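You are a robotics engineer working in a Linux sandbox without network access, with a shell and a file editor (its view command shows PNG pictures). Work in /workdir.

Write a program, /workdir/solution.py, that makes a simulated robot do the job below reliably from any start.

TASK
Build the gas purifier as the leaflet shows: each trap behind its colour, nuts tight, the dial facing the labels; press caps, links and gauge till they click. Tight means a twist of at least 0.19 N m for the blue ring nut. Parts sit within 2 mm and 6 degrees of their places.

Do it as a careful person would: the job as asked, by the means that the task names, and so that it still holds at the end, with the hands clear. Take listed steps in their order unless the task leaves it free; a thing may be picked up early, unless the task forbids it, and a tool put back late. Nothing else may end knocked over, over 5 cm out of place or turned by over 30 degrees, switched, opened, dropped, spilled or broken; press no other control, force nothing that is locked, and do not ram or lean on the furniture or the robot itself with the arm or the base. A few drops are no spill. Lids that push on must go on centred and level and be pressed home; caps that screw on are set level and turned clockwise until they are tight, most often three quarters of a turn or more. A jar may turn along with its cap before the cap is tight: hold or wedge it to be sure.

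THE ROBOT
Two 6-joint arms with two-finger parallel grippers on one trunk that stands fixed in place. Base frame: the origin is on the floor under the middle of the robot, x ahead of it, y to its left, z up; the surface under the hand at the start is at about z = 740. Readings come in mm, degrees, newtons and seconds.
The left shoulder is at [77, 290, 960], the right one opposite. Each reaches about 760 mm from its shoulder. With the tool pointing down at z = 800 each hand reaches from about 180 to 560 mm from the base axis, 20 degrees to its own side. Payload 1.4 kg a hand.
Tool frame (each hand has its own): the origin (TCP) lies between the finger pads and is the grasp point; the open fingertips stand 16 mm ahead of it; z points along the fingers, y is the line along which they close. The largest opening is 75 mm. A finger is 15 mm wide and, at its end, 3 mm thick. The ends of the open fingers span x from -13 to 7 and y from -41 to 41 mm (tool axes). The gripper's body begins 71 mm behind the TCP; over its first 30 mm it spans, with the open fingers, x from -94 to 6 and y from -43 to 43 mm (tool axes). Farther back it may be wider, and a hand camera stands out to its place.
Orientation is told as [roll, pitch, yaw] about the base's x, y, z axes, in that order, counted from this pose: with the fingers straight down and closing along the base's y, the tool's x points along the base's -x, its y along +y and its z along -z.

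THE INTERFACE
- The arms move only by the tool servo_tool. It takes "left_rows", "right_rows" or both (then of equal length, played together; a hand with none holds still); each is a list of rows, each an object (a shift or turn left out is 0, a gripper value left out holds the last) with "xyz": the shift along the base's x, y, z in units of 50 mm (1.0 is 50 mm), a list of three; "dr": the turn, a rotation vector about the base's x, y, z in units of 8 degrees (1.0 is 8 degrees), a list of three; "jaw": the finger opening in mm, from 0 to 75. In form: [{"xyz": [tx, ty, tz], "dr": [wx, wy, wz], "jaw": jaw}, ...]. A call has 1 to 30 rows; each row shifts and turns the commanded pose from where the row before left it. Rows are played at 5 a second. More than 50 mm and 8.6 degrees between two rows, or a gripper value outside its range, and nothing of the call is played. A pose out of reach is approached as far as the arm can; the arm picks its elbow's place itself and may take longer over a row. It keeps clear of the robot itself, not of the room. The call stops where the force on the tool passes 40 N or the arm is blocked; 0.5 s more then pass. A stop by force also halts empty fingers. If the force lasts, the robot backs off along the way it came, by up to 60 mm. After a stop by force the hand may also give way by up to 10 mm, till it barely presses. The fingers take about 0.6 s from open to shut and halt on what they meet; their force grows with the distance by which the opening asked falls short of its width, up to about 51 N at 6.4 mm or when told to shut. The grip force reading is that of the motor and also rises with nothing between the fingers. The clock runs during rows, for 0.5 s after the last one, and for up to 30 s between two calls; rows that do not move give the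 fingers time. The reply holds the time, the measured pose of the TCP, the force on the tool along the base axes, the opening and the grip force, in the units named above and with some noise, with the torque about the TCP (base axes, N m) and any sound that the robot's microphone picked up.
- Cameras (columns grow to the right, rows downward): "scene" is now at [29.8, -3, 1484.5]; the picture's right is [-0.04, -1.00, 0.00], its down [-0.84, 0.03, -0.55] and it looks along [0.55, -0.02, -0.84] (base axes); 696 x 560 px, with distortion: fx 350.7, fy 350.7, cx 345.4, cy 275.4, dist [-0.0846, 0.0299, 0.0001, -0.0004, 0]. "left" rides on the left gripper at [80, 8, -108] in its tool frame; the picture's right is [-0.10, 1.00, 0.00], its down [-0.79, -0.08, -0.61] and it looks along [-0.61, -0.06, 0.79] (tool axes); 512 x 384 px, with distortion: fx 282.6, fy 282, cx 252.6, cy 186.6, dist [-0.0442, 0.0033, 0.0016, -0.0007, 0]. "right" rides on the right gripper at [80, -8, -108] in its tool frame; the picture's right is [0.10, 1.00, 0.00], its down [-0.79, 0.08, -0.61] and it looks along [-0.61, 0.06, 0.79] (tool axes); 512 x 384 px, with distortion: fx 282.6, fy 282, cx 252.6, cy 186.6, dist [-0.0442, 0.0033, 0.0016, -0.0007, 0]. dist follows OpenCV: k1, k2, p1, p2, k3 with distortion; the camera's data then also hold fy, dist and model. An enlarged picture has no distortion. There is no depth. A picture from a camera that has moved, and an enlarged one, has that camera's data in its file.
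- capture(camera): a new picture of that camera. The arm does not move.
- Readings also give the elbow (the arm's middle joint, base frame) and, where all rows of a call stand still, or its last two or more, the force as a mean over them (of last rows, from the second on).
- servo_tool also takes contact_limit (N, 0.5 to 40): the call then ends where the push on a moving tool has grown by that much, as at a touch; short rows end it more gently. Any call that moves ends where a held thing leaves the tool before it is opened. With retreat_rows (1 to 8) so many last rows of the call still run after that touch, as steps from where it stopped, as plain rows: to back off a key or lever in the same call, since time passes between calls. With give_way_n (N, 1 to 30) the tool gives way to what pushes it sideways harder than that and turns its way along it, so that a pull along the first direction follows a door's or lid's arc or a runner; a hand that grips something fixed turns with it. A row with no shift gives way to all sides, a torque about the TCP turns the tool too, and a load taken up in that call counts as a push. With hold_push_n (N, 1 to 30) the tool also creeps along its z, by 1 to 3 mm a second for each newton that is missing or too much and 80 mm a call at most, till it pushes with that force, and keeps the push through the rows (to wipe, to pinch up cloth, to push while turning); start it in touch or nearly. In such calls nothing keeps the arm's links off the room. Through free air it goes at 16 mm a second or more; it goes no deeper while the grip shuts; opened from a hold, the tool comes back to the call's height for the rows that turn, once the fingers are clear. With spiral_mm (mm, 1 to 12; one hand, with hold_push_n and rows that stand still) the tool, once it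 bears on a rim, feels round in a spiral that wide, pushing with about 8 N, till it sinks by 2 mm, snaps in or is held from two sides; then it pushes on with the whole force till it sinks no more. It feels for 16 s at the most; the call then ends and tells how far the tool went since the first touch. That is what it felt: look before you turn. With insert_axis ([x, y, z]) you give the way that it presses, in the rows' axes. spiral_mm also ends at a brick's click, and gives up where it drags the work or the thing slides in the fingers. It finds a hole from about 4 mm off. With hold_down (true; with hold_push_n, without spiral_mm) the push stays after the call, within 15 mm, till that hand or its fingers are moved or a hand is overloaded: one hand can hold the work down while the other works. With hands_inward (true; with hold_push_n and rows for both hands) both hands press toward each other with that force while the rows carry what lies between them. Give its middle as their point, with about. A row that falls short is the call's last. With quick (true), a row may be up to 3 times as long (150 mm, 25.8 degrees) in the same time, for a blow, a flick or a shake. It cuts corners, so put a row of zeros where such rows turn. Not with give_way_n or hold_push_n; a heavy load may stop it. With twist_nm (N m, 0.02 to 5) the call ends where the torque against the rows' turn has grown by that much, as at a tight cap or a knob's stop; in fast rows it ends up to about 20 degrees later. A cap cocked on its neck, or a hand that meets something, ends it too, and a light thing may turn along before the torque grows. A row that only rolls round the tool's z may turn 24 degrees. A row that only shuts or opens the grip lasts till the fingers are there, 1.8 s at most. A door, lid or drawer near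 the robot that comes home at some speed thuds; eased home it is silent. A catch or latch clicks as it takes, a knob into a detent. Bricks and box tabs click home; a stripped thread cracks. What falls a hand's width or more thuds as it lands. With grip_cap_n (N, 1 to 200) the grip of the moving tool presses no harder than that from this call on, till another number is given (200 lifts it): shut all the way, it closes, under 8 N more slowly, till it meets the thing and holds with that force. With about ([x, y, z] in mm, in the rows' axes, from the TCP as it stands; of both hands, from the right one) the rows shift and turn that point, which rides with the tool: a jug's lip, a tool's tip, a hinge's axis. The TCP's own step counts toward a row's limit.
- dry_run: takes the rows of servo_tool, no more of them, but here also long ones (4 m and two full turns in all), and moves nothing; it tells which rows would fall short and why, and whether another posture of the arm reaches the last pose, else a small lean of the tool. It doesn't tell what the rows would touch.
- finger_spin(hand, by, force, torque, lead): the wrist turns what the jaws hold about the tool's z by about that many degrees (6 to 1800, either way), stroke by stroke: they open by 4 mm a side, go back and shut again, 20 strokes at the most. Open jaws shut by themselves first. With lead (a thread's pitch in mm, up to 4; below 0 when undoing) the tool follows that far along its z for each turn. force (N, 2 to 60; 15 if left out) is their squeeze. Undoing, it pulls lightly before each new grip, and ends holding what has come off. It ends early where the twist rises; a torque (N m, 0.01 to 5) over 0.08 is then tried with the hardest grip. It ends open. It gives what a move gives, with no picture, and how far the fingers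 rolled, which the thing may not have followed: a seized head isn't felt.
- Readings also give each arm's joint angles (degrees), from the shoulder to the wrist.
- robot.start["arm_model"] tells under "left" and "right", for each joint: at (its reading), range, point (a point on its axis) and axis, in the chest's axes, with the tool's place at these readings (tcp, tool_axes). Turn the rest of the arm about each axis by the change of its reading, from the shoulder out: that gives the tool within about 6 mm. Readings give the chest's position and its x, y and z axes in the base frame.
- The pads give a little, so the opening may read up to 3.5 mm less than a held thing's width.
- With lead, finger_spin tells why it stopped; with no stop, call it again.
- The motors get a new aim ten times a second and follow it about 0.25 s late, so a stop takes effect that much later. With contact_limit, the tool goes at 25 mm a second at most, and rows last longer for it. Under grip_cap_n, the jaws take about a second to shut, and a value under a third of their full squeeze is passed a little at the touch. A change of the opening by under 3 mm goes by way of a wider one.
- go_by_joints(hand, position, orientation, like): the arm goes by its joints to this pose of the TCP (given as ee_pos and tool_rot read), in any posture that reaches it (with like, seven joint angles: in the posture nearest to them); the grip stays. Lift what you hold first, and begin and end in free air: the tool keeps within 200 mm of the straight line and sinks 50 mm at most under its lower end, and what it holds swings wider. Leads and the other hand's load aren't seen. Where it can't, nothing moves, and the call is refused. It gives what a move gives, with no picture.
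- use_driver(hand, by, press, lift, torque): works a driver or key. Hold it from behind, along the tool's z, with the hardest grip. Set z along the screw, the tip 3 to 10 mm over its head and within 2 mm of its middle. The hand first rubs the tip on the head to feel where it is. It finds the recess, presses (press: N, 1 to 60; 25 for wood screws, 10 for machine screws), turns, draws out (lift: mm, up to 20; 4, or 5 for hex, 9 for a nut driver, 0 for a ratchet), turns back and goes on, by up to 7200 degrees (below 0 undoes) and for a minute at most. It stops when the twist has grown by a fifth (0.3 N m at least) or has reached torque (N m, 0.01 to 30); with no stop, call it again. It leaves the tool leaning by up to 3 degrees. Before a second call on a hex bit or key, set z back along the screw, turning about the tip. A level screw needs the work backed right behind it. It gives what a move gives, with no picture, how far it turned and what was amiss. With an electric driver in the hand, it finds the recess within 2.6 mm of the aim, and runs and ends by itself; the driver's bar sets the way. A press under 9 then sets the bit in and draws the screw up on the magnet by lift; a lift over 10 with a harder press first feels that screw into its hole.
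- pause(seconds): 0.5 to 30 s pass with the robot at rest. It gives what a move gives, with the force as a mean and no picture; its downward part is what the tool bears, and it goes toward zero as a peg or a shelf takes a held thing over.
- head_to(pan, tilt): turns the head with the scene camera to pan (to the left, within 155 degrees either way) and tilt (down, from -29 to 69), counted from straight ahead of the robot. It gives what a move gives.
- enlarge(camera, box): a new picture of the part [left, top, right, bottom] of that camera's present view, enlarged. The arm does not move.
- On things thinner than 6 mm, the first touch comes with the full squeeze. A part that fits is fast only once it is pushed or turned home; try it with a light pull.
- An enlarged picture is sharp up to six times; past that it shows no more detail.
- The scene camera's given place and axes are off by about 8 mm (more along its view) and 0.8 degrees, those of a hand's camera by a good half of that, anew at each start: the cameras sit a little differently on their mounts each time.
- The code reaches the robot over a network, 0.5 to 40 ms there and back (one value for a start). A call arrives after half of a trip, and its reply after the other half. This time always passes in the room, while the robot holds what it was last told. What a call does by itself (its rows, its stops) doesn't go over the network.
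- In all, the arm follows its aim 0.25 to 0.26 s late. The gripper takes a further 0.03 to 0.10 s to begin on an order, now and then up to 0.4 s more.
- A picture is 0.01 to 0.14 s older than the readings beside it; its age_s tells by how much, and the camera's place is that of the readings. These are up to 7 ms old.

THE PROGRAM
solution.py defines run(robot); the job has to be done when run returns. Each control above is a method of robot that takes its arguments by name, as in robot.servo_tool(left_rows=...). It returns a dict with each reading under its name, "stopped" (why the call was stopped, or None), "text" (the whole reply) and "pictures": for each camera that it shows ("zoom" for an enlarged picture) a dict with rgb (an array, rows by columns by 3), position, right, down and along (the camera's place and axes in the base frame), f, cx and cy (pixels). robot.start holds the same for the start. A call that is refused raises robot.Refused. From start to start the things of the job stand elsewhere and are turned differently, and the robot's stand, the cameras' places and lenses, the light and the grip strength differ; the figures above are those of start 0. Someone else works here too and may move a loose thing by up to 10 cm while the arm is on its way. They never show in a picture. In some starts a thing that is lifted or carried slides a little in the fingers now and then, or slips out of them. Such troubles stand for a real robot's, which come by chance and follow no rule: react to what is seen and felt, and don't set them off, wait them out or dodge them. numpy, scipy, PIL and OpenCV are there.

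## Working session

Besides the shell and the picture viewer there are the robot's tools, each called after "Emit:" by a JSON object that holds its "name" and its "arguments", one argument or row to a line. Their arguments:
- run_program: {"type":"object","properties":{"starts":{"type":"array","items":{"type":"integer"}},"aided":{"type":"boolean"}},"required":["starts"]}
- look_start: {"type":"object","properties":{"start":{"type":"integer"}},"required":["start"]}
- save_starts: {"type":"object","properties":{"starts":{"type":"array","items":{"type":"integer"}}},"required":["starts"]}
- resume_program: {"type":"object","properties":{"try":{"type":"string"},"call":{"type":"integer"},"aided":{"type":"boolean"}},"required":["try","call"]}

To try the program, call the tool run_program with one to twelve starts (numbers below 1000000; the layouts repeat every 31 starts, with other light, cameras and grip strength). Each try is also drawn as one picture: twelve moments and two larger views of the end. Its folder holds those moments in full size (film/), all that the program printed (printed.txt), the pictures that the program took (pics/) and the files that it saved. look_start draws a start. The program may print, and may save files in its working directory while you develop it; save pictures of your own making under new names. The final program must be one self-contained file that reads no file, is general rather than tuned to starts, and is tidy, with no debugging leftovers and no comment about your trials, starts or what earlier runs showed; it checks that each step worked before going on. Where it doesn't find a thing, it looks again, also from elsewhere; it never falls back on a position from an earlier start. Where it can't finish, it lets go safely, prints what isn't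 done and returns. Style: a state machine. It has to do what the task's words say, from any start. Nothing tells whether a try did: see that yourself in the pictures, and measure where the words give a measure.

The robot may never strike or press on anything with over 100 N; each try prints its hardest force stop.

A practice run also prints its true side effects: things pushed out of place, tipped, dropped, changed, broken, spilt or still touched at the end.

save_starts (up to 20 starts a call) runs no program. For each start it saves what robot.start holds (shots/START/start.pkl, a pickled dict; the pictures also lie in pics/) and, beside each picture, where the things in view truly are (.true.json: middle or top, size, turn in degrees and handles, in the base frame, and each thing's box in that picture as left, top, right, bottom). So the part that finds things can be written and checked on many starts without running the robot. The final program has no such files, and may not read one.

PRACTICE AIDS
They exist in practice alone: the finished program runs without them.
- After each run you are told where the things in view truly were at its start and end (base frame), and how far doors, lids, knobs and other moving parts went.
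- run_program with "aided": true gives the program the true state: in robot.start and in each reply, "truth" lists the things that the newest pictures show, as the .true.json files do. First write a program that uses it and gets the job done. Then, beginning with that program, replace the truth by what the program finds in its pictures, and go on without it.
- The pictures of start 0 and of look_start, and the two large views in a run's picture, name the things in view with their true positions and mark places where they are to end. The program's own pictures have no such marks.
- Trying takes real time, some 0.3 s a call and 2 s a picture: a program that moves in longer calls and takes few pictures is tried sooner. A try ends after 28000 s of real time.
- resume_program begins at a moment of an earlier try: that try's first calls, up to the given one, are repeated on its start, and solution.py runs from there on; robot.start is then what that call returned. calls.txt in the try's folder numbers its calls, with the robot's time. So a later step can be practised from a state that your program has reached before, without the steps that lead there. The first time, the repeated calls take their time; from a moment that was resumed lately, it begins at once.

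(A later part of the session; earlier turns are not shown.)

```bash
cd /workdir && cat src/80_*
```

```text
# ---------------------------------------------------------------- the state machine

THREAD, NUT_TRAVEL, TIGHT = 1.5, 4.5, 0.5
MOST_SETBACKS, MOST_MOVES, MOST_DABS = 12, 14, 20


class State(Enum):
    SURVEY = auto()
    LOOK = auto()
    CALIBRATE = auto()
    CHOOSE = auto()
    INSPECT = auto()
    SEARCH = auto()
    APPROACH = auto()
    GRASP = auto()
    SLIDE = auto()
    CARRY = auto()
    SET_DOWN = auto()
    INSERT = auto()
    PRESS = auto()
    RELEASE = auto()
    CHECK = auto()
    TIGHTEN = auto()
    RECOVER = auto()
    FINISH = auto()
    END = auto()


DEEDS = {State.APPROACH: "take", State.GRASP: "take", State.CARRY: "fit", State.INSERT: "fit", State.PRESS: "fit",
         State.CHECK: "fit", State.TIGHTEN: "turn"}


def way_out(tool):
    """The direction nearest to straight up in which open fingers come off a thing."""
    return unit(EZ - tool[2, 1] * tool[:3, 1])


def round_about(thing, factor):
    return thing.middle + factor * (thing.corners - thing.middle)


class Hunch:
    """Where an opening may lie round its measured place; the doubt is greatest along the camera's line of sight."""
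    REACH, STEP = 4.5, 0.25

    def __init__(self, sight):
        ticks = np.arange(-self.REACH, self.REACH + 0.01, self.STEP)
        self.spots = np.stack(np.meshgrid(ticks, ticks), -1)
        spread = 0.75 ** 2 * np.eye(2) + 1.8 ** 2 * np.outer(sight[:2], sight[:2])
        self.chance = np.exp(-0.5 * np.sum(self.spots @ np.linalg.inv(spread) * self.spots, -1))

    def rule_out(self, spot):
        self.chance *= 1 - 0.8 * np.exp(-np.sum((self.spots - spot) ** 2, -1))

    def best(self):
        return self.spots.reshape(-1, 2)[cv2.GaussianBlur(self.chance, (0, 0), 0.8 / self.STEP).argmax()]


class Builder:
    """Builds the purifier. Each state is the method of its name, which returns the next state or raises a Setback."""

    def __init__(self, robot):
        self.link = Link(robot)
        self.arms = [Arm(self.link, side) for side in ("left", "right")]
        self.scene = Scene(self.link)
        self.planner = Planner(self.scene, self.arms)
        self.steps = leaflet()
        self.unsure, self.prepared, self.plate_goal = list(self.arms), False, None
        self.move, self.grip, self.bias = None, np.eye(4), np.zeros(3)
        self.setbacks, self.moves, self.trouble, self.inspected = 0, 0, "", True

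    def run(self, state=State.SURVEY):
        while state is not State.END:
            try:
                state = getattr(self, state.name.lower())()
            except (Setback, ValueError, IndexError, cv2.error) as setback:
                state = self.note(state, setback)

    def note(self, state, setback):
        """Counts a setback and makes the grasp that led to it dearer."""
        self.setbacks, self.trouble = self.setbacks + 1, str(setback)
        self.inspected = state is State.INSPECT
        if state in DEEDS:
            move = self.move
            self.planner.grudge(move.thing.kind, DEEDS[state])[self.arms.index(move.arm), move.grasp] += 0.6
        return State.RECOVER if self.setbacks < 2 * MOST_SETBACKS else State.FINISH

    def pending(self):
        """The jobs of the leaflet's first unfinished step: one that is begun first, then the farthest."""
        jobs = next(filter(None, ([job for job in step if not job.done] for step in self.steps)), [])
        return sorted(jobs, key=lambda job: (not job.thing, -(self.scene.plate.pose @ job.seat)[0, 3]))

    def accept(self, job, thing):
        """Counts a part as sitting at its seat."""
        job.thing = thing
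        self.scene.fitted.append(thing)
        return State.LOOK if job.kind is NUT else self.complete(job)

    def complete(self, job):
        job.done, self.setbacks, self.moves = True, 0, 0
        self.planner.grudges.clear()
        return State.LOOK

    # ---- what is in the hand

    @property
    def load(self):
        """The held thing, at the pose that follows from the hand's."""
        thing = self.move.thing
        thing.pose = self.move.arm.tool @ self.grip
        return thing

    def hold(self, move):
        self.planner.carried, self.scene.held = move, [move.thing] if move else []
        self.link.sounds.clear()

    def gripping(self):
        return -5 < self.move.arm.gap - self.move.thing.kind.widths[self.move.grasp] < 2 and self.move.arm.gap > 3

    def clicked(self):
        return any("snap" in sound or "click" in sound for sound in self.link.sounds)

    def see_load(self, mm, degrees):
        """Measures how the held thing sits in the fingers, where it may have shifted and turned by so much."""
        if not self.gripping():
            raise Setback(f"the {self.load.kind.name} has slipped")
        tool, view = self.move.arm.tool, self.move.arm.look(round_about(self.load, 1.25 + max(mm) / 25))
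        edges = visible_edges(view, [self.load.body], self.scene.screens(view, self.load))
        fit = seek([(view, *edges)], carry(tool, 9 * EZ), belief(mm, degrees, tool[:3, :3]))
        if fit.score > 0.25:
            self.grip = inverse(tool) @ fit.motion @ tool @ self.grip
        return fit.score

    def miss(self):
        """By how much the held thing is off its goal, as the hand's camera sees it: a shift and a turn."""
        scene, job = self.scene, self.move.job
        self.see_load((1.5, 0.3, 1.5), (1, 1.5, 0.3))
        landmarks = scene.landmarks(*scene.loose, *scene.boards) if job else scene.landmarks()
        if not self.move.arm.fix(landmarks, [self.load.body]) and job:
            raise Setback("the plate is not where it was")
        return screw_of(self.load.pose @ inverse(self.move.goal), self.move.goal[:3, 3])

    def tool_for(self, height):
        """The tool's pose that brings the held thing to a height above its goal, as straight as the joints allow."""
        arm, goal = self.move.arm, shift(self.bias + height * EZ) @ self.move.goal
        askew = turn_of((self.move.thing.kind.grasps[self.move.grasp] @ self.grip)[:3, :3])
        for share in np.linspace(0, 1, 6):
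            left = np.r_[share * askew[:2], askew[2] * (1 if self.move.thing.kind.round else share)]
            T = goal @ pose(turn(left)) @ inverse(self.grip)
            if leeway(arm.joints_for(T)) > DEG:
                break
        return T

    def push(self, force):
        """Presses the held thing down with a force."""
        arm = self.move.arm
        path = [arm.joints_for(shift(0, 0, -1) @ arm.tool)] * 3
        arm.follow(path, arm.loads(path, -force * EZ, carry(self.grip, 5 * EZ)), rest=1)

    def let_go(self, spare, height):
        arm = self.move.arm
        arm.relax()
        arm.open(arm.gap + 1 + spare)
        self.hold(None)
        arm.glide(shift(12 * way_out(arm.tool)) @ arm.tool, 6)
        arm.rise(height - 12)

    def view_from(self, arm, point, distance, elevation, aside):
        """Turns a hand's camera on a point, from as near to the given distance and direction as it can."""
        azimuth, room = heading(point - arm.root) + aside * arm.sign * DEG, self.scene.room()
        axes = leaning_hand(azimuth, (70 - elevation) * DEG)
        sight = turn(azimuth * EZ) @ turn(elevation * DEG * EY) @ EX
        for extra in range(0, 200, 20):
            T = shift(point - distance * sight + extra * EZ - carry(axes, arm.mount[:3, 3])) @ axes
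            q = np.clip(arm.joints_for(T), LOWEST + 5 * DEG, HIGHEST - 5 * DEG)
            if clearance(arm.balls(q, arm.gap), room.floors + room.solids) > 35:
                break
        arm.travel(room, q)
        arm.play((), rest=1)
        return arm.fix(self.scene.landmarks())

    # ---- states

    def survey(self):
        for arm in self.arms:
            arm.sweep([arm.home])
        self.scene.survey()
        return State.LOOK

    def look(self):
        scene, carried = self.scene, self.planner.carried
        if carried:
            carried.arm.travel(scene.room(), carried.arm.above(carried.tool, 130), carry(self.grip, carried.thing.kind.corners))
        for arm in () if carried else self.arms:
            arm.park(scene.room())
        scene.update(carried.arm.screens() if carried else ())
        for tower in zip(*self.steps[1:4]):
            if tower[0].done and not tower[-1].done and not scene.still_there(scene.view, copy(tower[0].thing)):
                for job in tower:
                    scene.fitted = [thing for thing in scene.fitted if thing is not job.thing]
                    job.thing, job.done, job.turned = None, False, 0.0
                raise Setback(f"the {tower[0].kind.name} has left its socket")
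        return State.CALIBRATE if self.unsure and not carried else State.CHOOSE

    def calibrate(self):
        """Learns where an arm's hand truly is, from views of the plate and of the board on its side."""
        arm, plate = self.unsure[0], self.scene.plate
        board = min(self.scene.boards + [plate], key=lambda thing: norm(thing.middle - arm.root))
        arm.forget()
        arm.open(WIDEST)
        swerve = 12 * np.sin(2.0 * self.setbacks)
        fingers, found = arm.find_fingers(), []
        for thing, *where in ((plate, 340, 62, 0), (board, 300, 66, 20), (board, 280, 42, -25), (plate, 270, 45, -25),
                              (plate, 260, 55, 30)):
            found.append(self.view_from(arm, thing.middle, *np.add(where, (0, 0, swerve))))
            fingers = fingers or arm.find_fingers()
        if not (fingers and sum(map(bool, found)) >= 4):
            raise Setback(f"the {arm.side} hand's camera does not find the plate")
        self.unsure.remove(arm)
        arm.park(self.scene.room())
        return State.CALIBRATE if self.unsure else State.CHOOSE

    def choose(self):
        planner, jobs = self.planner, self.pending()
        self.moves += 1
        spent = self.setbacks >= MOST_SETBACKS or self.moves > MOST_MOVES + self.setbacks
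        if planner.carried:
            thing = planner.carried.thing
            move = planner.fit(jobs[0]) if thing.kind is jobs[0].kind and self.prepared and not spent else None
            move = move or planner.aside(thing, [])
            if not move:
                raise Setback(f"no place for the {thing.kind.name} is in reach")
            self.move = move
            return State.CARRY
        if not jobs or spent:
            return State.FINISH
        if not self.inspected and any(job.kind in self.scene.missing() for job in jobs):
            return State.INSPECT
        move = None if self.prepared else self.preparation()
        for job in jobs:
            if job.thing and not move:
                move = planner.tighten(job)
            move = move or (None if job.thing else planner.fit(job))
        if not move and any(job.kind in self.scene.missing() for job in jobs):
            return State.SEARCH
        move = move or planner.unblock(jobs[0])
        if not move:
            raise Setback(f"no hand can get at the {jobs[0].kind.name}")
        self.move, move.arm.aim = move, None
        return State.TIGHTEN if move.stroke else State.APPROACH

    def preparation(self):
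        """Before the build: slides the plate into easy reach, and brings out parts that would get shut in."""
        if self.plate_goal is None:
            self.plate_goal = self.planner.plate_goal()
        move = (self.plate_goal is not None and self.planner.drag(self.plate_goal)) or self.planner.fetch_early()
        self.prepared = not move or self.moves > MOST_MOVES - 5
        return move

    def inspect(self):
        """Looks whether a lost part has landed at or on one of its seats."""
        scene, self.inspected = self.scene, True
        for job in self.pending():
            if job.kind in scene.missing() and not job.thing:
                seated = Thing(job.kind, scene.plate.pose @ job.seat)
                arm = min(self.arms, key=lambda arm: norm(arm.root - scene.plate.middle))
                self.view_from(arm, seated.middle + job.entry / 2 * EZ, 230, 55, 0)
                perched = Thing(job.kind, shift(0, 0, job.entry) @ seated.pose)
                view = arm.look(np.vstack([round_about(seated, 1.8), round_about(perched, 1.8)]))
                thing = best_of([scene.leaning([scene.view, view], copy(guess)) for guess in (seated, perched)])[0]
                if thing.merit > 0.27:
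                    if norm(thing.middle - seated.middle) < 4 and thing.pose[2, 2] > np.cos(6 * DEG) and not job.clicks:
                        return self.accept(job, seated)
                    thing.examined = True
                    scene.loose.append(thing)
        return State.LOOK

    def search(self):
        """Looks for missing parts with the hands' cameras, from several sides."""
        scene = self.scene
        count = len(scene.loose)
        for arm in self.arms:
            places = [scene.plate.middle + (x, 60 * arm.sign, 0) for x in (80, -60)]
            for place, aside in product(places + [(x, 380 * arm.sign, TABLE) for x in (450, 650)], (-30, 30)):
                view = self.view_from(arm, np.array(place), 260, 58, aside)
                scene.search(view or arm.look())
                if len(scene.loose) > count:
                    return State.LOOK
            arm.park(scene.room())
        raise Setback("not found: " + ", ".join(kind.name for kind in scene.missing()))

    def approach(self):
        """Brings the open hand over a thing and measures it from there."""
        scene, move = self.scene, self.move
        arm, thing, kind = move.arm, move.thing, move.thing.kind
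        height = 40 + max(thing.corners[:, 2].max() - move.tool[2, 3] - 10, 0)
        arm.open(kind.widths[move.grasp] + PICK_SPARE)
        arm.travel(scene.room(), arm.above(move.tool, height))
        arm.play((), rest=1)
        wide, before = arm.fix(scene.landmarks()), thing.pose
        if kind is SOCKET:
            if not wide:
                raise Setback("the plate is not where it was")
            return State.GRASP
        if not thing.examined and not (thing.upright and thing.merit > 0.4):
            scene.reconsider(arm.look(round_about(thing, 2), 1.4), thing)
            thing.examined = True
            if thing.merit > 0.2 and norm(screw_of(thing.pose @ inverse(before), thing.middle) / np.repeat([6, 8 * DEG], 3)) > 1:
                return State.LOOK
        view = arm.look(round_about(thing, 1.5))
        prior = belief((3, 3, 1.2), (0.3, 0.3, 0.1 if kind.round else 5) if thing.upright else 2.5)
        fit = seek([(view, *visible_edges(view, [thing.body], scene.screens(view, thing)))], thing.middle, prior)
        if fit.score < 0.25:
            scene.loose.remove(thing)
            raise Setback(f"the {kind.name} is not where it was")
        thing.pose = fit.motion @ thing.pose
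        move.tool = thing.pose @ inverse(before) @ move.tool
        return State.GRASP

    def grasp(self):
        move = self.move
        arm, thing = move.arm, move.thing
        if abs(move.tool[2, 1]) > 0.2:
            arm.glide(shift(18 * way_out(move.tool)) @ move.tool, 10)
        arm.glide(move.tool, 10, rest=1)
        landed = inverse(arm.tool) @ move.tool
        arm.shut()
        if not self.gripping():
            raise Setback(f"the fingers missed the {thing.kind.name}")
        self.grip = shift(landed[0, 3], 0, landed[2, 3]) @ inverse(thing.kind.grasps[move.grasp])
        if thing.kind is SOCKET:
            return State.SLIDE
        height = self.planner.lift(thing)
        self.scene.loose.remove(thing)
        self.hold(move)
        arm.rise(height)
        return State.CARRY

    def slide(self):
        """Drags the plate by a socket."""
        arm = self.move.arm
        goal = self.move.goal @ inverse(self.scene.plate.pose) @ arm.tool
        for force in (8, 9, 10, 11, 12, 13):
            way = goal[:3, 3] - arm.tool[:3, 3]
            if norm(way) < 8:
                break
            path = arm.line(goal, 4)
            arm.follow(path, arm.loads(path, force * unit(way), 13 * EZ), rest=1)
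        self.let_go(PICK_SPARE, 45)
        self.plate_goal = None
        return State.LOOK

    def carry(self):
        """Brings the held thing over its goal; one that sits badly in the fingers has to be taken anew."""
        move, room = self.move, self.scene.room()
        arm, job, self.bias = move.arm, move.job, np.zeros(3)
        self.hold(move)
        arm.travel(room, arm.above(self.tool_for(job.entry if job else 0), HOVER), carry(self.grip, move.thing.kind.corners))
        arm.play((), rest=1)
        seen = self.see_load((2.5, 0.5, 2.5), (4, 4, 1.5)) > 0.45 or self.see_load((5, 0.5, 6), (4, 15, 3)) > 0.25
        self.miss()
        if job:
            q = arm.joints_for(self.tool_for(job.release))
            if not seen or clearance(arm.balls(q, arm.gap), room.solids) < (0.5 if job.kind is SEAL else -2):
                move.job = None
                raise Setback(f"the {job.kind.name} sits badly in the fingers")
        return State.INSERT if job else State.SET_DOWN

    def set_down(self):
        arm, thing = self.move.arm, self.move.thing
        arm.run_up(self.tool_for(6))
        lean = self.miss()[3:] * (1, 1, 0)
        arm.run_up(about(self.move.goal[:3, 3], turn(-lean)) @ self.tool_for(6), 9)
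        self.miss()
        T = self.load.pose
        self.let_go(PICK_SPARE + 6, 45 + max(thing.corners[:, 2].max() - arm.tool[2, 3] - 10, 0))
        thing.pose, thing.examined = shift(*(T - self.move.goal)[:2, 3], 0) @ self.move.goal, False
        self.scene.loose.append(thing)
        return State.LOOK

    def insert(self):
        """Dabs the part at its seat, correcting what the camera sees it miss by, till it goes in."""
        arm, job = self.move.arm, self.move.job
        hunch = Hunch(unit(self.load.middle - (arm.tool @ arm.mount)[:3, 3]))
        arm.run_up(self.tool_for(job.entry + 4))
        self.bias -= 0.7 * np.clip(self.miss()[:3] - (job.entry + 4) * EZ, -4, 4)
        for _ in range(MOST_DABS):
            aim = hunch.best()
            arm.run_up(shift(*aim, 0) @ self.tool_for(job.entry + 4), 7 + job.entry - job.caught)
            if job.clicks and self.clicked():
                return State.RELEASE
            miss = self.miss()
            if miss[2] < job.caught and norm(miss[:2]) < 3.5:
                break
            hunch.rule_out(miss[:2])
            self.bias[:2] -= 0.5 * np.clip(miss[:2] - aim, -4, 4)
        else:
            raise Setback(f"the {job.kind.name} does not go in")
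        if job.caught - job.release > 8:
            arm.glide(self.tool_for(job.release), 6, rest=1)
        return State.PRESS if job.clicks else State.RELEASE

    def press(self):
        for force in (3, 5, 7, 9, 12, 15, 18, 20):
            self.push(force)
            if self.clicked():
                return State.RELEASE
        raise Setback(f"the {self.move.job.kind.name} does not click")

    def release(self):
        self.let_go(PLACE_SPARE + 2, 40)
        return State.CHECK

    def check(self):
        """Looks whether the part that was let go sits at its seat."""
        scene, move = self.scene, self.move
        arm, job, thing = move.arm, move.job, move.thing
        thing.pose = move.goal
        arm.play((), rest=1)
        arm.fix(scene.landmarks(*scene.loose, *scene.boards), [thing.body])
        view = arm.look(round_about(thing, 1.5))
        fit = seek([(view, *visible_edges(view, [thing.body], scene.screens(view, thing)))], move.goal[:3, 3],
                   belief((0.3, 0.3, 3), (3, 3, 0.1 if job.kind.round else 3)))
        off = screw_of(fit.motion, move.goal[:3, 3])
        if not job.clicks and (fit.score < 0.2 or off[2] > 4 or norm(off[3:]) > 8 * DEG):
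            raise Setback(f"the {job.kind.name} does not sit at its seat")
        return self.accept(job, thing)

    def tighten(self):
        """Turns a nut clockwise, stroke by stroke, till it resists at the beginning of a stroke."""
        scene, move = self.scene, self.move
        arm, job, nut = move.arm, move.job, move.thing
        opening, landmarks = NUT.widths[move.grasp] + PLACE_SPARE + 2, scene.landmarks(nut, *scene.loose, *scene.boards)

        def tool(angle):
            return shift(0, 0, nut.pose[2, 3] - move.goal[2, 3]) @ about(nut.middle, turn(-angle * EZ)) @ move.tool

        def swing_round(begin, end):
            angles = np.linspace(begin, end, int(abs(end - begin) / (7 * DEG)) + 2)[1:]
            arm.follow(arm.joints_for(np.array([tool(angle) for angle in angles])))

        angle = move.stroke / 2
        arm.open(opening)
        arm.travel(scene.room(), arm.above(tool(angle), 110))
        for height in (30, 0):
            if not arm.fix(landmarks, [nut.body]) and not height:
                raise Setback("the plate is not where it was")
            arm.glide(shift(0, 0, height) @ tool(angle), 10, rest=1)
        resisted = 0
        while resisted < 2:
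            if job.turned > 2 * np.pi * (NUT_TRAVEL / THREAD + 2 + self.setbacks):
                raise Setback("the nut does not get tight")
            swing_round(angle, 0)
            arm.open(0)
            if not self.gripping():
                raise Setback("the fingers missed the nut")
            angle, twist = 0.0, 0.0
            while angle < move.stroke and twist < TIGHT:
                step = min((4 if twist > TIGHT / 2 or resisted else 10) * DEG, move.stroke - angle + 1e-9)
                swing_round(angle, angle + step)
                angle, twist = angle + step, arm.reading("moment")[2]
            job.turned += max(angle - 5 * DEG, DEG)
            resisted = resisted + 1 if twist >= TIGHT else 0
            nut.pose[2, 3] = TABLE + job.seat[2, 3] - min(THREAD * job.turned / (2 * np.pi), NUT_TRAVEL)
            arm.follow([arm.q] * (3 if resisted else 1), jaw=opening)
        swing_round(angle, move.stroke / 2)
        arm.rise(110)
        return self.complete(job)

    def recover(self):
        """Takes the strain off the arms, lets go of what is not carried, and backs away upward."""
        if not self.scene.furniture and not self.scene.loose and not self.scene.fitted:
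            return State.SURVEY if self.setbacks < 3 else State.FINISH
        if self.planner.carried and self.move.job and self.move.job.clicks and self.clicked():
            return State.RELEASE
        for arm in self.arms:
            if norm(arm.q - arm.home) > 8 * DEG:
                arm.take_aim()
                if self.planner.carried and not self.gripping():
                    self.hold(None)
                if not self.planner.carried and not arm.jaw:
                    arm.open(max(arm.gap, self.move.thing.kind.widths[self.move.grasp]) + PLACE_SPARE)
                arm.rise(np.clip(TABLE + (230 if self.planner.carried else 150) - arm.tool[2, 3], 10, 130))
        return State.LOOK

    def finish(self):
        """Leaves the hands empty and clear, and tells what is not done."""
        try:
            if self.planner.carried:
                self.move.arm.lower()
                self.let_go(PICK_SPARE, 60)
            for arm in self.arms if self.scene.plate else ():
                arm.park(self.scene.room())
        except Setback as setback:
            print(f"The hands could not be taken clear: {setback}.")
        left = [job.kind.name for step in self.steps for job in step if not job.done]
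        print(f"Not done: {', '.join(left)}. Last trouble: {self.trouble}." if left else "The purifier is built.")
        return State.END


def run(robot):
    cv2.setNumThreads(1)
    Builder(robot).run()
```

```bash
cd /workdir && cat src/50_* src/55_*
```

```text
# ---------------------------------------------------------------- the things of the job

SOCKETS = [(x, 26.0) for x in (-84.0, 0.0, 84.0)]
PORTS = [(x, -30.0) for x in (-108.0, -59.0, -25.0, 25.0, 59.0)]
KNOB = (108.0, -30.0)
HOLDERS = [(87.6, y) for y in (83.2, 49.2, 9.3, -24.7, -80.2)]
POSTS = [(-71.5, y) for y in (-76.0, 0.0, 76.0)]
PLATE_TOP, RIM, BOARD_TOP, SEAL_POST = 20.0, 35.0, 8.0, 15.0


def drum(radius, z0, z1, at=np.eye(4)):
    """A solid to keep clear of: its pose, the half sides of its core, its rounding and its half height."""
    return at @ shift(0, 0, (z0 + z1) / 2), 0.0, 0.0, radius, (z1 - z0) / 2


def slab(half_x, half_y, z0, z1, at=np.eye(4)):
    return at @ shift(0, 0, (z0 + z1) / 2), half_x, half_y, 0.0, (z1 - z0) / 2


def pinch(point, pad, pitch, closing=np.eye(4)):
    """The tool's pose on a thing: the pad's point lies on its point, and the hand leans about the closing line."""
    return shift(point) @ closing @ leaning_hand(0, pitch) @ shift(-np.asarray(pad, float))


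class Kind:
    """A kind of thing: how it looks and may rest, the room it takes, and its grasps (pose, width, cost)."""

    def __init__(self, name, colour, shape, solids, grasps=(), symmetry=36, rests=()):
        self.name, self.colour, self.shape, self.solids = name, colour, shape, solids
        self.grasps, self.widths, self.costs = (np.array([grasp[i] for grasp in grasps]) for i in range(3))
        self.turns = np.array([spin(EZ, 2 * np.pi * i / symmetry) for i in range(symmetry)])
        self.round = symmetry > 2
        self.rests = [np.eye(4)] + [spin(axis, angle * DEG) for axis, angle in rests]
        skin = np.vstack([shape.outline(1e4 * axis)[0] for axis in np.eye(3)])
        self.corners = skin[ConvexHull(skin, qhull_options="QJ").vertices]
        self.middle = self.corners[:, 2].max() / 2 * EZ
        self.radius = norm(self.corners - self.middle, axis=1).max()

    def postures(self, step):
        """The ways it may rest on a level floor, turned in steps of about so many mm at its ends."""
        found = []
        for rest in self.rests:
            span = 2 * np.pi / (len(self.turns) if abs(rest[2, 2]) > 0.99 else 1)
            count = 1 if span < 1 else int(span * self.radius / step) + 1
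            found += [spin(EZ, span * i / count) @ rest for i in range(count)]
        return found

    def tilts(self):
        """Turns about its middle by up to 26 degrees, in steps of a few mm at its ends."""
        step = (4.3 if self.round else 5.2) / self.radius
        ticks = step * np.arange(-6, 7)
        vectors = np.stack(np.meshgrid(ticks, ticks, [0.0] if self.round else ticks), -1).reshape(-1, 3)
        return [about(self.middle, turn(vector)) for vector in vectors if norm(vector) < 26 * DEG]


class Thing:
    def __init__(self, kind, T, merit=0.0):
        self.kind, self.pose, self.merit, self.examined = kind, T, merit, False

    @property
    def upright(self):
        return self.pose[2, 2] > np.cos(3 * DEG)

    @property
    def likelihood(self):
        """Things mostly stand upright, less often lie, and seldom lean far."""
        lean = min(angle_between(self.pose[2, :3], (rest @ T)[2, :3]) for rest in self.kind.rests for T in self.kind.turns)
        return (1.0 if self.pose[2, 2] > 0.9 else 0.87) - 0.06 * (lean > 3 * DEG) - 0.3 * lean ** 2

    @property
    def body(self):
        return self.kind.shape, self.pose

    @property
    def solids(self):
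        return [(self.pose @ at, *size) for at, *size in self.kind.solids]

    @property
    def middle(self):
        return carry(self.pose, self.kind.middle)

    @property
    def corners(self):
        return carry(self.pose, self.kind.corners)


PITCHES = np.radians([-135, -112, -90, -70, -58, -48, -38, -28, -15,
                      0, 8, 16, 24, 31, 38, 44, 48.5, 54, 62, 72, 90, 110, 132])


def rim_grasps(width, middle, rise, depth):
    """Grasps across a flat round thing, nearer to the face that the hand comes from."""
    return [(pinch((middle + rise * np.sign(np.cos(pitch).round(3))) * EZ, (1 + 3 * np.sin(2 * pitch), 0, depth),
                   pitch), width, 0.0) for pitch in PITCHES]


def tube_grasps(width):
    places = [(45 + 28 * np.cos(pitch), pitch, 0.0) for pitch in PITCHES] + [(79, pitch * DEG, 1.0) for pitch in (62, 70, 74)]
    return [(pinch(z * EZ, (-1, 0, 3 + 5 * abs(np.sin(pitch))), pitch), width, cost) for z, pitch, cost in places]


def tip_grasps(width, lowest):
    """Grasps with the very ends of the fingers, which come down to a height on the thing."""
    grasps = []
    for pitch in PITCHES[np.abs(PITCHES) < 55 * DEG]:
        T = pinch((0, 0, 0), (1 + 3.5 * np.sin(pitch), 0, 13), pitch)
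        grasps.append((shift(0, 0, lowest - carry(T, [(7, 0, TIP), (-4, 0, TIP)])[:, 2].min()) @ T, width, 0.5 * (pitch < 0)))
    return grasps


def plate_kind():
    shape = Shape()
    shape.loop(rectangle(0, 0, 133.5, 66.6, PLATE_TOP), 8)
    shape.hull(block((-133.5, -66.6, 0), (133.5, 66.6, PLATE_TOP)))
    for x, y in SOCKETS:
        shape.turned([(21.65, RIM), (18.85, RIM), (21.65, PLATE_TOP), (18.8, 27.8), (3.4, 37.8)],
                     [(21.65, PLATE_TOP, RIM), (4, 28, 37)],
                     [(21.55, 18.9, 27, RIM), (21.55, 0, PLATE_TOP, 27.8), (4, 0, 27.8, 37)], shift(x, y, 0))
        shape.loop(rectangle(x, -56, 32, 6.9, PLATE_TOP), 4)
    for x, y in PORTS:
        shape.turned([(7.1, 32), (4.4, 32), (7.1, PLATE_TOP)], [(7.1, PLATE_TOP, 32)], [(7.1, 0, PLATE_TOP, 32)],
                     shift(x, y, 0))
    shape.turned([(13, 44.4)], [], [(13.5, 0, 32, 43.9), (9, 0, PLATE_TOP, 32)], shift(*KNOB, 0))
    shape.paint("red", [(8, 44.4)], shift(*KNOB, 0))
    for corner in rectangle(0, 0, 124.9, 58, 0):
        shape.ring(3, PLATE_TOP, shift(corner))
    solids = [slab(135, 68, 0, PLATE_TOP), slab(151, 9, 0, 19, shift(0, -30, 0)), drum(17, 20, 49, shift(*KNOB, 0))]
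    solids += [drum(7, 20, 32, shift(*port, 0)) for port in PORTS] + [drum(21.6, 20, RIM, shift(*at, 0)) for at in SOCKETS]
    return Kind("plate", "red", shape, solids, symmetry=1)


def board_kind(posts, holders):
    shape = Shape().paint("light", [(60, BOARD_TOP), (105, BOARD_TOP)])
    for corners in rectangle(0, 0, 124.3, 114.3, BOARD_TOP), rectangle(0, 0, 124.3, 114.3, 0):
        shape.loop(corners, 7)
    shape.loop(rectangle(-116.6, 0, 5.8, 45, BOARD_TOP), 4)
    shape.hull(block((-124.3, -114.3, 0), (124.3, 114.3, BOARD_TOP)))
    for x, y in holders:
        shape.turned([(7, 20), (3.5, 20), (7, BOARD_TOP)], [(7, BOARD_TOP, 20)], [(7, 0, BOARD_TOP, 20)], shift(x, y, 0))
    return Kind("board", "light", shape, [slab(125, 115, 0, BOARD_TOP)]
                + [drum(10, BOARD_TOP, SEAL_POST, shift(x, y, 0)) for x, y in posts]
                + [drum(7, BOARD_TOP, 20, shift(x, y, 0)) for x, y in holders], symmetry=1)


def add_fitting(shape, at, across, top):
    """A pin below a hexagon."""
    shape.turned([(2.7, 0)], [(3, 1, 10)], [(3, 0, 0.8, 10), (2.7, 0, 0, 1)], at)
    a = np.radians(np.arange(30, 390, 60))
    low, high = (carry(at, np.c_[across * np.cos(a), across * np.sin(a), z + 0 * a]) for z in (10, top))
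    shape.loop(low, 2)
    shape.loop(high, 2)
    shape.hull(np.vstack([low, high]))
    for p, q in zip(low, high):
        shape.line(p, q, 1.7)


def link_kind():
    shape = Shape()
    a = np.radians(np.arange(0, 91, 15))
    for side in (-1, 1):
        add_fitting(shape, shift(17 * side, 0, 0), 6.45, 20.8)
        way = np.vstack([(17, 0, 20.8), np.c_[8 + 9 * np.cos(a), 0 * a, 28 + 9 * np.sin(a)], (0, 0, 37)]) * (side, 1, 1)
        for p, q in zip(way, way[1:]):
            shape.flank(p, q, 3.07, 1.2)
            shape.tube(p, q, 2.95)
            shape.paint("copper", [(2.9, 0)], pose(swing(EZ, q - p), (p + q) / 2))
    grasps = [(pinch((0, 0, 18), (1 - 2.5 * np.sin(2 * pitch), 0, 12.5), pitch, spin(EZ, np.pi / 2)), 45, 0.3)
              for pitch in PITCHES]
    grasps += [(pinch((0, 0, 37), (0.5, 0, 11), pitch, spin(EX, lean)), 6, 0.3 * pitch ** 2)
               for pitch in np.radians([-30, -15, 0, 15, 30, 45]) for lean in np.radians([-30, -20, -10, 0, 10, 20, 30])]
    return Kind("link", "copper", shape, [slab(22.6, 6.4, 0, 21), slab(20, 3, 21, 40)], grasps, 2, [(EX, 95)])


def gauge_kind():
    shape = Shape()
    add_fitting(shape, np.eye(4), 7.45, 23)
    case = shift(0, 0, 42) @ spin(EX, np.pi / 2)
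    shape.turned([(18.45, -10.9), (20, 8), (20, 12), (17.9, 12)], [(19.8, -9.4, 8)],
                 [(18.45, 0, -10.9, 8), (19.8, 0, -9.4, 12)], case)
    shape.paint("black", [(12, -10.9), (19.8, -4)], case).paint("pale", [(9, 12), (13, 12)], case)
    ways = [(np.eye(4), 23, 6)] + [(spin(EY, lean * DEG) @ spin(EZ, np.pi / 2), 40, 0) for lean in (-30, -15, 0, 15, 30)]
    grasps = [(pinch((0, 0, 42 + rise * np.cos(pitch)), (0, 0, 9), pitch, spin(EZ, half) @ closing), width, 0.0)
              for closing, width, rise in ways for half in (0, np.pi) for pitch in PITCHES]
    return Kind("gauge", "black", shape, [drum(7.4, 0, 24), drum(20, -11, 12, case)], grasps, 1,
                [(EX, 90), (EX, -90), (EY, 66), (EY, -66)])


def trap_kind(colour):
    shape = Shape().turned([(4.3, 0), (18, 0), (18, 3), (15, 3), (14.75, 7.3), (14.95, 82.1), (14.95, 87.9), (13, 90)],
                           [(14.7, 8, 82), (14.95, 82, 88)],
                           [(18, 0, 0, 3), (14.7, 0, 0, 88), (14.95, 0, 82.1, 87.9), (13, 0, 80, 90)])
    shape.paint(colour, [(14.7, z) for z in (20, 35, 50, 65)]).paint("pale", [(8, 90), (17, 3)])
    return Kind(f"{colour} trap", colour, shape, [drum(18, 0, 3), drum(15, 0, 90)], tube_grasps(30),
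                rests=[(EY, 92), (EY, 180)])


def sleeve_kind():
    shape = Shape(clear=True).turned([(20.35, 0.1), (20.35, 2.4), (17.4, 89.8), (15.55, 89.8), (15.55, 0)], [], [])
    shape.paint("clear", [(9, z) for z in (6, 25, 45, 65, 84)]).flank(4 * EZ, 90 * EZ, 17.66, 1.1)
    return Kind("sleeve", "clear", shape, [drum(20.5, 0, 3), drum(18, 0, 90)], tube_grasps(36),
                rests=[(EY, 92), (EY, 180)])


def seal_kind():
    shape = Shape().turned([(18, 4.2), (18, 0.8), (5.3, 5), (4.5, 4.2), (4.5, 0.8)], [(18, 0.8, 4.2)],
                           [(18, 4.5, 0.8, 4.2), (17.2, 5.3, 0, 5)])
    return Kind("seal", "red", shape.paint("red", [(9, 5), (14, 5)]), [drum(18, 0, 5)], tip_grasps(36, 1.7),
                rests=[(EY, 90)])


def nut_kind():
    shape = Shape().turned([(28.2, 0.5), (28.2, 16.4), (27.05, 18), (18.5, 18), (18.5, 14), (22.5, 0)], [(28.25, 1, 16)],
                           [(28.1, 22.5, 0, 16.4), (27, 18.5, 14, 18)])
    return Kind("nut", "blue", shape.paint("blue", [(23, 18), (25.5, 0), (28.1, 9)]), [drum(28.3, 0, 18)],
                rim_grasps(56, 9, 3, 11), rests=[(EY, 90), (EY, 180)])


def cap_kind():
    shape = Shape().turned([(21.4, 0.2), (21.4, 11.4), (20, 13), (18.2, 0)], [(21.33, 1, 11)],
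                           [(21.4, 18.2, 0, 11.4), (20, 0, 9, 13)])
    return Kind("cap", "black", shape.paint("black", [(8, 13), (16, 13), (21.4, 6), (8, 9)]), [drum(21.5, 0, 13)],
                rim_grasps(43, 6.5, 1.5, 12), rests=[(EY, 90), (EY, 180)])


PLATE, SEAL, SLEEVE, NUT, CAP = plate_kind(), seal_kind(), sleeve_kind(), nut_kind(), cap_kind()
LINK, GAUGE = link_kind(), gauge_kind()
TRAPS = [trap_kind(colour) for colour in ("orange", "green", "black")]
BOARDS = board_kind(POSTS, []), board_kind([], HOLDERS)
SOCKET = Kind("socket", "grey", Shape().turned([(21.6, 20), (21.6, RIM)], [], []), [drum(21.6, 20, RIM)],
              tip_grasps(43, 24))


# ---------------------------------------------------------------- keeping clear

def clearance(balls, solids, enough=40.0):
    """The least distance between each set of balls (x, y, z, radius) and the solids."""
    flat = balls.reshape(-1, 4).astype(np.float32)
    least = np.full(len(flat), enough, np.float32)
    low, high = flat[:, :3] - flat[:, 3:] - enough, flat[:, :3] + flat[:, 3:] + enough
    all_low, all_high = low.min(0, initial=np.inf), high.max(0, initial=-np.inf)
    for T, half_x, half_y, rounding, half_z in solids:
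        span = np.abs(T[:3, :3]) @ (half_x + rounding, half_y + rounding, half_z)
        first, last = T[:3, 3] - span, T[:3, 3] + span
        if (first > all_high).any() or (last < all_low).any():
            continue
        near = np.flatnonzero((low[:, 2] < last[2]) & (low[:, 0] < last[0]) & (high[:, 0] > first[0])
                              & (low[:, 1] < last[1]) & (high[:, 1] > first[1]))
        x, y, z = (np.abs(carry(inverse(T), flat[near, :3])) - (half_x, half_y, half_z)).T
        side = np.hypot(np.maximum(x, 0), np.maximum(y, 0)) + np.minimum(np.maximum(x, y), 0) - rounding
        gap = np.hypot(np.maximum(side, 0), np.maximum(z, 0)) + np.minimum(np.maximum(side, z), 0)
        least[near] = np.minimum(least[near], gap - flat[near, 3])
    return least.reshape(balls.shape[:-1]).min(-1, initial=enough)


class Room:
    """What a hand has to keep clear of: floors, which it may come close to, and all other solids."""

    def __init__(self, floors, solids):
        self.floors, self.solids = floors, solids

    def costs(self, arm, tools, gaps, rise):
        """How awkward each tool pose is, with the way straight up from it; infinite where it can't be taken."""
        levels = np.linspace(0, rise, 2 + int(rise / 60))
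        q = arm.joints_for(np.array([shift(0, 0, level) @ tools for level in levels]))
        slack = leeway(q).min(0)
        costs = np.full(slack.shape, np.inf)
        able = (slack > 2 * DEG) & (np.abs(tools[..., 2, 1]) < 0.6)
        q, slack, tools = q[:, able], slack[able], tools[able]
        balls = arm.balls(q, np.broadcast_to(gaps, able.shape)[able])
        above, beside = clearance(balls[0], self.floors, 2), clearance(balls, self.solids, 14).min(0)
        costs[able] = (np.where((above > -1) & (beside > 0.5), 0, np.inf) + 3 * (1 - beside / 14) ** 2
                       + (np.arccos(np.clip(-tools[:, 2, 2], -1, 1)) / (40 * DEG)) ** 2
                       + 2 * np.maximum(1 - slack / (14 * DEG), 0) ** 2 + 3 * tools[:, 2, 1] ** 2
                       + 0.3 * q[0, :, 4] ** 2 + 0.1 * q[0, :, 5] ** 2)
        return costs

    def holds(self, arm, kind, T, rise, spare):
        """For each grasp, the least cost of holding a thing at a pose, and the tool's pose for it."""
        tools = T @ kind.turns[:, None] @ kind.grasps
        costs = self.costs(arm, tools, np.minimum(kind.widths + spare, WIDEST), rise) + kind.costs
        best = costs.argmin(0), np.arange(costs.shape[1])
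        return costs[best], tools[best]
```

```bash
cd /workdir && cat src/70_*
```

```text
# ---------------------------------------------------------------- choosing what to do

HOVER, PICK_SPARE, PLACE_SPARE = 22.0, 16.0, 10.0
REGRASP, EASY = 1.5, 3.7


@dataclass(eq=False)
class Job:
    """A place on the plate to fill. Heights count from the seat: where the part enters, is caught and is let go."""
    kind: Kind
    seat: np.ndarray
    entry: float
    caught: float
    release: float = 0.0
    thing: Thing = None
    done: bool = False
    turned: float = 0.0

    @property
    def clicks(self):
        return self.kind in (CAP, LINK, GAUGE)


def leaflet():
    """The steps of the leaflet in their order, each with its jobs."""
    def on_sockets(kinds, z, *heights):
        return [Job(kind, shift(*socket, z), *heights) for kind, socket in zip(kinds, SOCKETS)]

    return [on_sockets([SEAL] * 3, 28, 10, 8.7, 8.7), on_sockets(TRAPS, 33, 6, 3), on_sockets([SLEEVE] * 3, 38, 85, 80, 2),
            on_sockets([NUT] * 3, 32, 82, 76, 20), on_sockets([CAP] * 3, 119, 9, 5),
            [Job(LINK, shift(x, PORTS[0][1], 22), 10, 6) for x in (-42, 42)], [Job(GAUGE, shift(*PORTS[0], 22), 10, 6)]]


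@dataclass
class Move:
    """An arm takes a thing with a grasp and brings it to a goal: its job's seat, or a free place if there is no job.

    With a stroke, it turns the thing at its goal instead, by that angle at a time."""
    cost: float
    arm: Arm
    thing: Thing
    grasp: int
    tool: np.ndarray
    goal: np.ndarray
    job: Job
    stroke: float = 0.0


def cheapest(options):
    return min((option for option in options if option and option.cost < np.inf), key=lambda option: option.cost,
               default=None)


class Planner:
    def __init__(self, scene, arms):
        self.scene, self.arms = scene, arms
        self.grudges, self.carried = {}, None

    def grudge(self, kind, deed):
        """Extra costs, by arm and grasp, of what has been tried in vain."""
        return self.grudges.setdefault((kind, deed), np.zeros((len(self.arms), len(kind.grasps))))

    def holds(self, room, kind, T, rise, spare):
        costs, tools = zip(*(room.holds(arm, kind, T, rise, spare) for arm in self.arms))
        return np.array(costs), np.array(tools)

    def seatings(self, room, job, plate):
        """The cost of fitting a part with each arm and grasp, and the part's pose at its seat."""
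        up = shift(0, 0, job.release)
        costs, tools = self.holds(room, job.kind, up @ plate @ job.seat, job.entry + HOVER - job.release, PLACE_SPARE)
        return costs + self.grudge(job.kind, "fit"), inverse(up) @ tools @ np.linalg.inv(job.kind.grasps)

    def lift(self, thing):
        """How far a thing has to rise to come free of all round it."""
        heights = np.arange(35, 125, 10)
        balls = np.c_[thing.corners, np.zeros(len(thing.corners))] + np.outer(heights, np.r_[EZ, 0])[:, None]
        under = [solid for other in self.scene.fitted if norm((other.middle - thing.middle)[:2]) < 15 for solid in other.solids]
        return heights[np.argmax(clearance(balls, under) > 15)]

    def picks(self, thing, room=None):
        """The cost of taking a thing with each arm and grasp, and the tool's pose for it.

        The hand may stay a little high, and a narrow grasp may come askew, since it draws the thing straight."""
        if self.carried:
            costs = np.full((len(self.arms), len(thing.kind.grasps)), np.inf)
            if thing is self.carried.thing:
                costs[self.arms.index(self.carried.arm), self.carried.grasp] = 0
            return costs, np.broadcast_to(self.carried.tool, costs.shape + (4, 4))
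        kind, room, rise = thing.kind, room or self.scene.room(thing), self.lift(thing) + 10
        liberties = [(np.eye(4), 0.0), (shift(0, 0, 2), 1.0)]
        if not kind.round:
            liberties += [(about(thing.middle, turn(angle * DEG * EZ)), np.where(kind.widths < 25, abs(angle) / 8, np.inf))
                          for angle in (-26, -13, 13, 26)]
        costs, tools = map(np.array, zip(*(self.holds(room, kind, motion @ thing.pose, rise, PICK_SPARE)
                                           for motion, _ in liberties)))
        costs = np.array([cost + extra for cost, (_, extra) in zip(costs, liberties)])
        best = costs.argmin(0), *np.indices(costs.shape[1:])
        return costs[best] + self.grudge(kind, "take"), tools[best]

    def tighten(self, job, room=None, plate=None):
        """The best way to turn a nut at its seat."""
        room, plate = room or self.scene.room(job.thing), self.scene.plate.pose if plate is None else plate
        count, step, T = 72, 5 * DEG, shift(0, 0, -3) @ plate @ job.seat
        tools = np.array([shift(T[:3, 3]) @ spin(EZ, -i * step) for i in range(count)])[:, None] @ NUT.grasps
        options = []
        for arm, grudge in zip(self.arms, self.grudge(NUT, "turn")):
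            worst = costs = room.costs(arm, tools, NUT.widths + PLACE_SPARE, 10) + grudge
            for length in range(1, 19):
                worst = np.maximum(worst, np.roll(costs, -length, 0))
                first, grasp = np.unravel_index(worst.argmin(), worst.shape)
                options.append(Move(worst.min() + 3 * np.log(18 / length), arm, job.thing, grasp, tools[first, grasp], T,
                                    job, length * step))
        return cheapest(option for option in options if option.stroke > 12 * DEG)

    def free_places(self, thing, rests, fence, each):
        """Poses in which a thing can be set down with room round it, near the middle and near each arm."""
        scene, kind = self.scene, thing.kind
        spots = grid(480, 20) + (400, 0, TABLE)
        spots = spots[[scene.inside_table(spot) > kind.radius + 25 and spot[0] < 680 for spot in spots]]
        rim = [scene.floor(spots + step) for step in grid(kind.radius + 5, kind.radius + 5)]
        spots[:, 2] = rim[0]
        room = clearance(np.c_[spots + 20 * EZ, np.full(len(spots), kind.radius)][:, None], scene.room(thing).solids + fence)
        good = (np.ptp(rim, axis=0) == 0) & (room > 14)
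        spots, cramped = spots[good], 3 * (40 - room[good])
        poses = []
        for wish in [(400, 0), (400, 250), (400, -250), (400, 0)] * each * bool(len(spots)):
            spot = spots[np.argmin(norm(spots[:, :2] - wish, axis=1) + cramped)]
            cramped = cramped + 500 * (norm(spots - spot, axis=1) < 70)
            for rest in rests:
                turns = 1 if kind.round and abs(rest[2, 2]) > 0.99 else 8
                foot = shift(spot - np.r_[carry(rest, kind.middle)[:2], carry(rest, kind.corners)[:, 2].min()])
                poses += [about(spot, turn(2 * np.pi * i / turns * EZ)) @ foot @ rest for i in range(turns)]
        return poses

    def stopovers(self, thing, rests, fence=(), each=2):
        """The costs of setting a thing down at free places with each arm and grasp, and its poses there."""
        room, poses = self.scene.room(thing), self.free_places(thing, rests, list(fence), each)
        if not poses:
            raise Setback(f"there is no free place for the {thing.kind.name}")
        up = shift(0, 0, 1.5)
        costs, tools = map(np.array, zip(*(self.holds(room, thing.kind, up @ T, 45, PICK_SPARE + 4) for T in poses)))
        return costs, inverse(up) @ tools @ np.linalg.inv(thing.kind.grasps)

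    def move(self, thing, picks, costs, goals, job):
        """The cheapest move, given the costs and goals by place, arm and grasp."""
        total = picks[0] + costs
        place, arm, grasp = np.unravel_index(total.argmin(), total.shape)
        return Move(total.min(), self.arms[arm], thing, grasp, picks[1][arm, grasp], goals[place, arm, grasp], job)

    def fit(self, job):
        """The next move toward a job: straight to its seat, or to a place where the part is taken anew."""
        scene, options = self.scene, []
        for thing in [self.carried.thing] if self.carried else scene.loose:
            if thing.kind is job.kind:
                picks, (costs, goals) = self.picks(thing), self.seatings(scene.room(thing), job, scene.plate.pose)
                options.append((self.move(thing, picks, 3 * costs[None], goals[None], job), picks, 3 * costs))
        best = cheapest(option[0] for option in options if not self.carried or self.carried.job)
        for rests, each, rounds in (job.kind.rests[:1], 2, 1), (job.kind.rests[:3], 1, 1), (job.kind.rests[:3], 1, 2):
            for direct, picks, onward in sorted(options, key=lambda option: option[1][0].min()):
                if picks[0].min() + onward.min() + REGRASP + 1 < (best.cost if best else np.inf):
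                    costs, goals = self.stopovers(direct.thing, rests, each=each)
                    for _ in range(rounds):
                        via = costs + (costs + onward).min((1, 2), keepdims=True) + REGRASP
                        onward = via.min(0)
                    best = cheapest([best, self.move(direct.thing, picks, via, goals, None)])
            if best:
                return best
        return None

    def aside(self, thing, fence):
        """A move that takes a thing out of fenced-off solids."""
        rests = thing.kind.rests[:1 if thing.upright else 2]
        return cheapest([self.move(thing, self.picks(thing), *self.stopovers(thing, rests, fence, 1), None)])

    def unblock(self, job):
        """A move that takes away what keeps the hands from a job's seat or from its part."""
        scene = self.scene
        wanted = [thing for thing in scene.loose if thing.kind is job.kind
                  and self.picks(thing, scene.room(*scene.loose))[0].min() < np.inf]
        blocked = [thing.middle for thing in wanted]
        if self.seatings(scene.room(), job, scene.plate.pose)[0].min() == np.inf or job.thing:
            blocked, wanted = [(scene.plate.pose @ job.seat)[:3, 3]], []
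        for spot in blocked:
            for thing in sorted(scene.loose, key=lambda thing: norm(thing.middle - spot) - thing.kind.radius):
                if 1 < norm(thing.middle - spot) < 170:
                    move = self.aside(thing, [drum(170, -200, 200, shift(spot))])
                    if move:
                        return move
        return None

    def room_ahead(self, plate, kind, seat=None):
        """The room without loose parts once the purifier on a plate is built up to a kind, but for one seat."""
        solids = self.scene.furniture + Thing(PLATE, plate).solids
        for step in leaflet():
            solids += [solid for job in step if not np.array_equal(job.seat, seat)
                       for solid in Thing(job.kind, plate @ job.seat).solids]
            if any(job.kind is kind for job in step):
                return Room(self.scene.room().floors, solids)

    def hardship(self, plate, limit):
        """The cost of the hardest job with the plate at a pose; the count ends once it passes the limit."""
        worst = 0.0
        for job in reversed(sum(leaflet(), [])):
            if job.kind in (NUT, LINK, GAUGE) and worst < limit:
                room = self.room_ahead(plate, job.kind, job.seat)
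                worst = max(worst, self.seatings(room, job, plate)[0].min())
                if job.kind is NUT:
                    strokes = self.tighten(job, room, plate)
                    worst = max(worst, strokes.cost / 2 if strokes else np.inf)
        return worst

    def plate_goal(self):
        """The nearest pose to which the plate can slide so that every job is in easy reach; None if it may stay."""
        scene, plate = self.scene, self.scene.plate
        least, goal = self.hardship(plate.pose, 99), None
        rim = np.vstack([np.linspace(a, b, 12) for a, b in pairwise(rectangle(0, 0, 135, 68, 4)[[0, 1, 2, 3, 0]])]
                        + [rectangle(0, -30, 151, 7, 12)])
        fixed, ways = scene.furniture + [board.solids[0] for board in scene.boards], []
        for step in grid(150, 30) if least > 1.2 * EASY else ():
            for angle in np.radians([0, -15, 15, -30, 30]) if step[0] <= 0 else ():
                end = screw(np.r_[step, 0, 0, angle], plate.middle) @ plate.pose
                balls = np.insert(carry_all(self.slide(end)[1:], rim).reshape(-1, 3), 3, 0, 1)
                if (abs(angle) * 170 < norm(step) and clearance(balls, fixed) > 4
                        and min(map(scene.inside_table, carry(end, rim[::6]))) > 10):
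                    crowd = sum(clearance(balls, thing.solids) < 20 for thing in scene.loose)
                    ways.append((norm(step) + 150 * abs(angle) + 40 * crowd, end))
        for _, end in sorted(ways, key=lambda way: way[0]):
            hardship = self.hardship(end, min(least, 99)) if least > EASY else least
            if hardship < least - 0.2:
                least, goal = hardship, end
        return goal

    def slide(self, goal):
        """The plate's poses on its way to a goal."""
        plate = self.scene.plate
        step = screw_of(goal @ inverse(plate.pose), plate.middle)
        return np.array([screw(share * step, plate.middle) @ plate.pose for share in np.linspace(0, 1, 6)])

    def drag(self, goal):
        """The next move toward sliding the plate: first what is in its way is taken aside."""
        scene, way = self.scene, self.slide(goal)
        fence = [slab(175, 95, 0, 150, T) for T in way]
        socket = Thing(SOCKET, scene.plate.pose @ shift(*SOCKETS[1], 0))
        room = scene.room(scene.plate)
        tools = socket.pose @ SOCKET.turns[:, None] @ SOCKET.grasps
        options = []
        for arm in self.arms:
            costs = Room([scene.plate.solids[0]], scene.plate.solids[1:]).costs(arm, tools, SOCKET.widths + PICK_SPARE, 45)
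            costs += np.max([room.costs(arm, T @ inverse(way[0]) @ tools, WIDEST, 45) for T in way], 0)
            best = np.unravel_index(costs.argmin(), costs.shape)
            options.append(Move(costs[best], arm, socket, best[1], tools[best], goal, None))
        for thing in sorted(scene.loose, key=lambda thing: norm(thing.middle - socket.middle)):
            if clearance(np.insert(thing.corners, 3, 0, 1), fence) < 0:
                return self.aside(thing, fence)
        return cheapest(options)

    def fetch_early(self):
        """A move that brings out a part which the purifier would later stand in the way of."""
        scene = self.scene
        for thing in scene.loose:
            later = self.picks(thing, self.room_ahead(scene.plate.pose, thing.kind))[0].min()
            if later > 5 and later > self.picks(thing)[0].min() + 1:
                move = self.aside(thing, [slab(175, 105, 0, 150, scene.plate.pose)])
                if move:
                    return move
        return None
```

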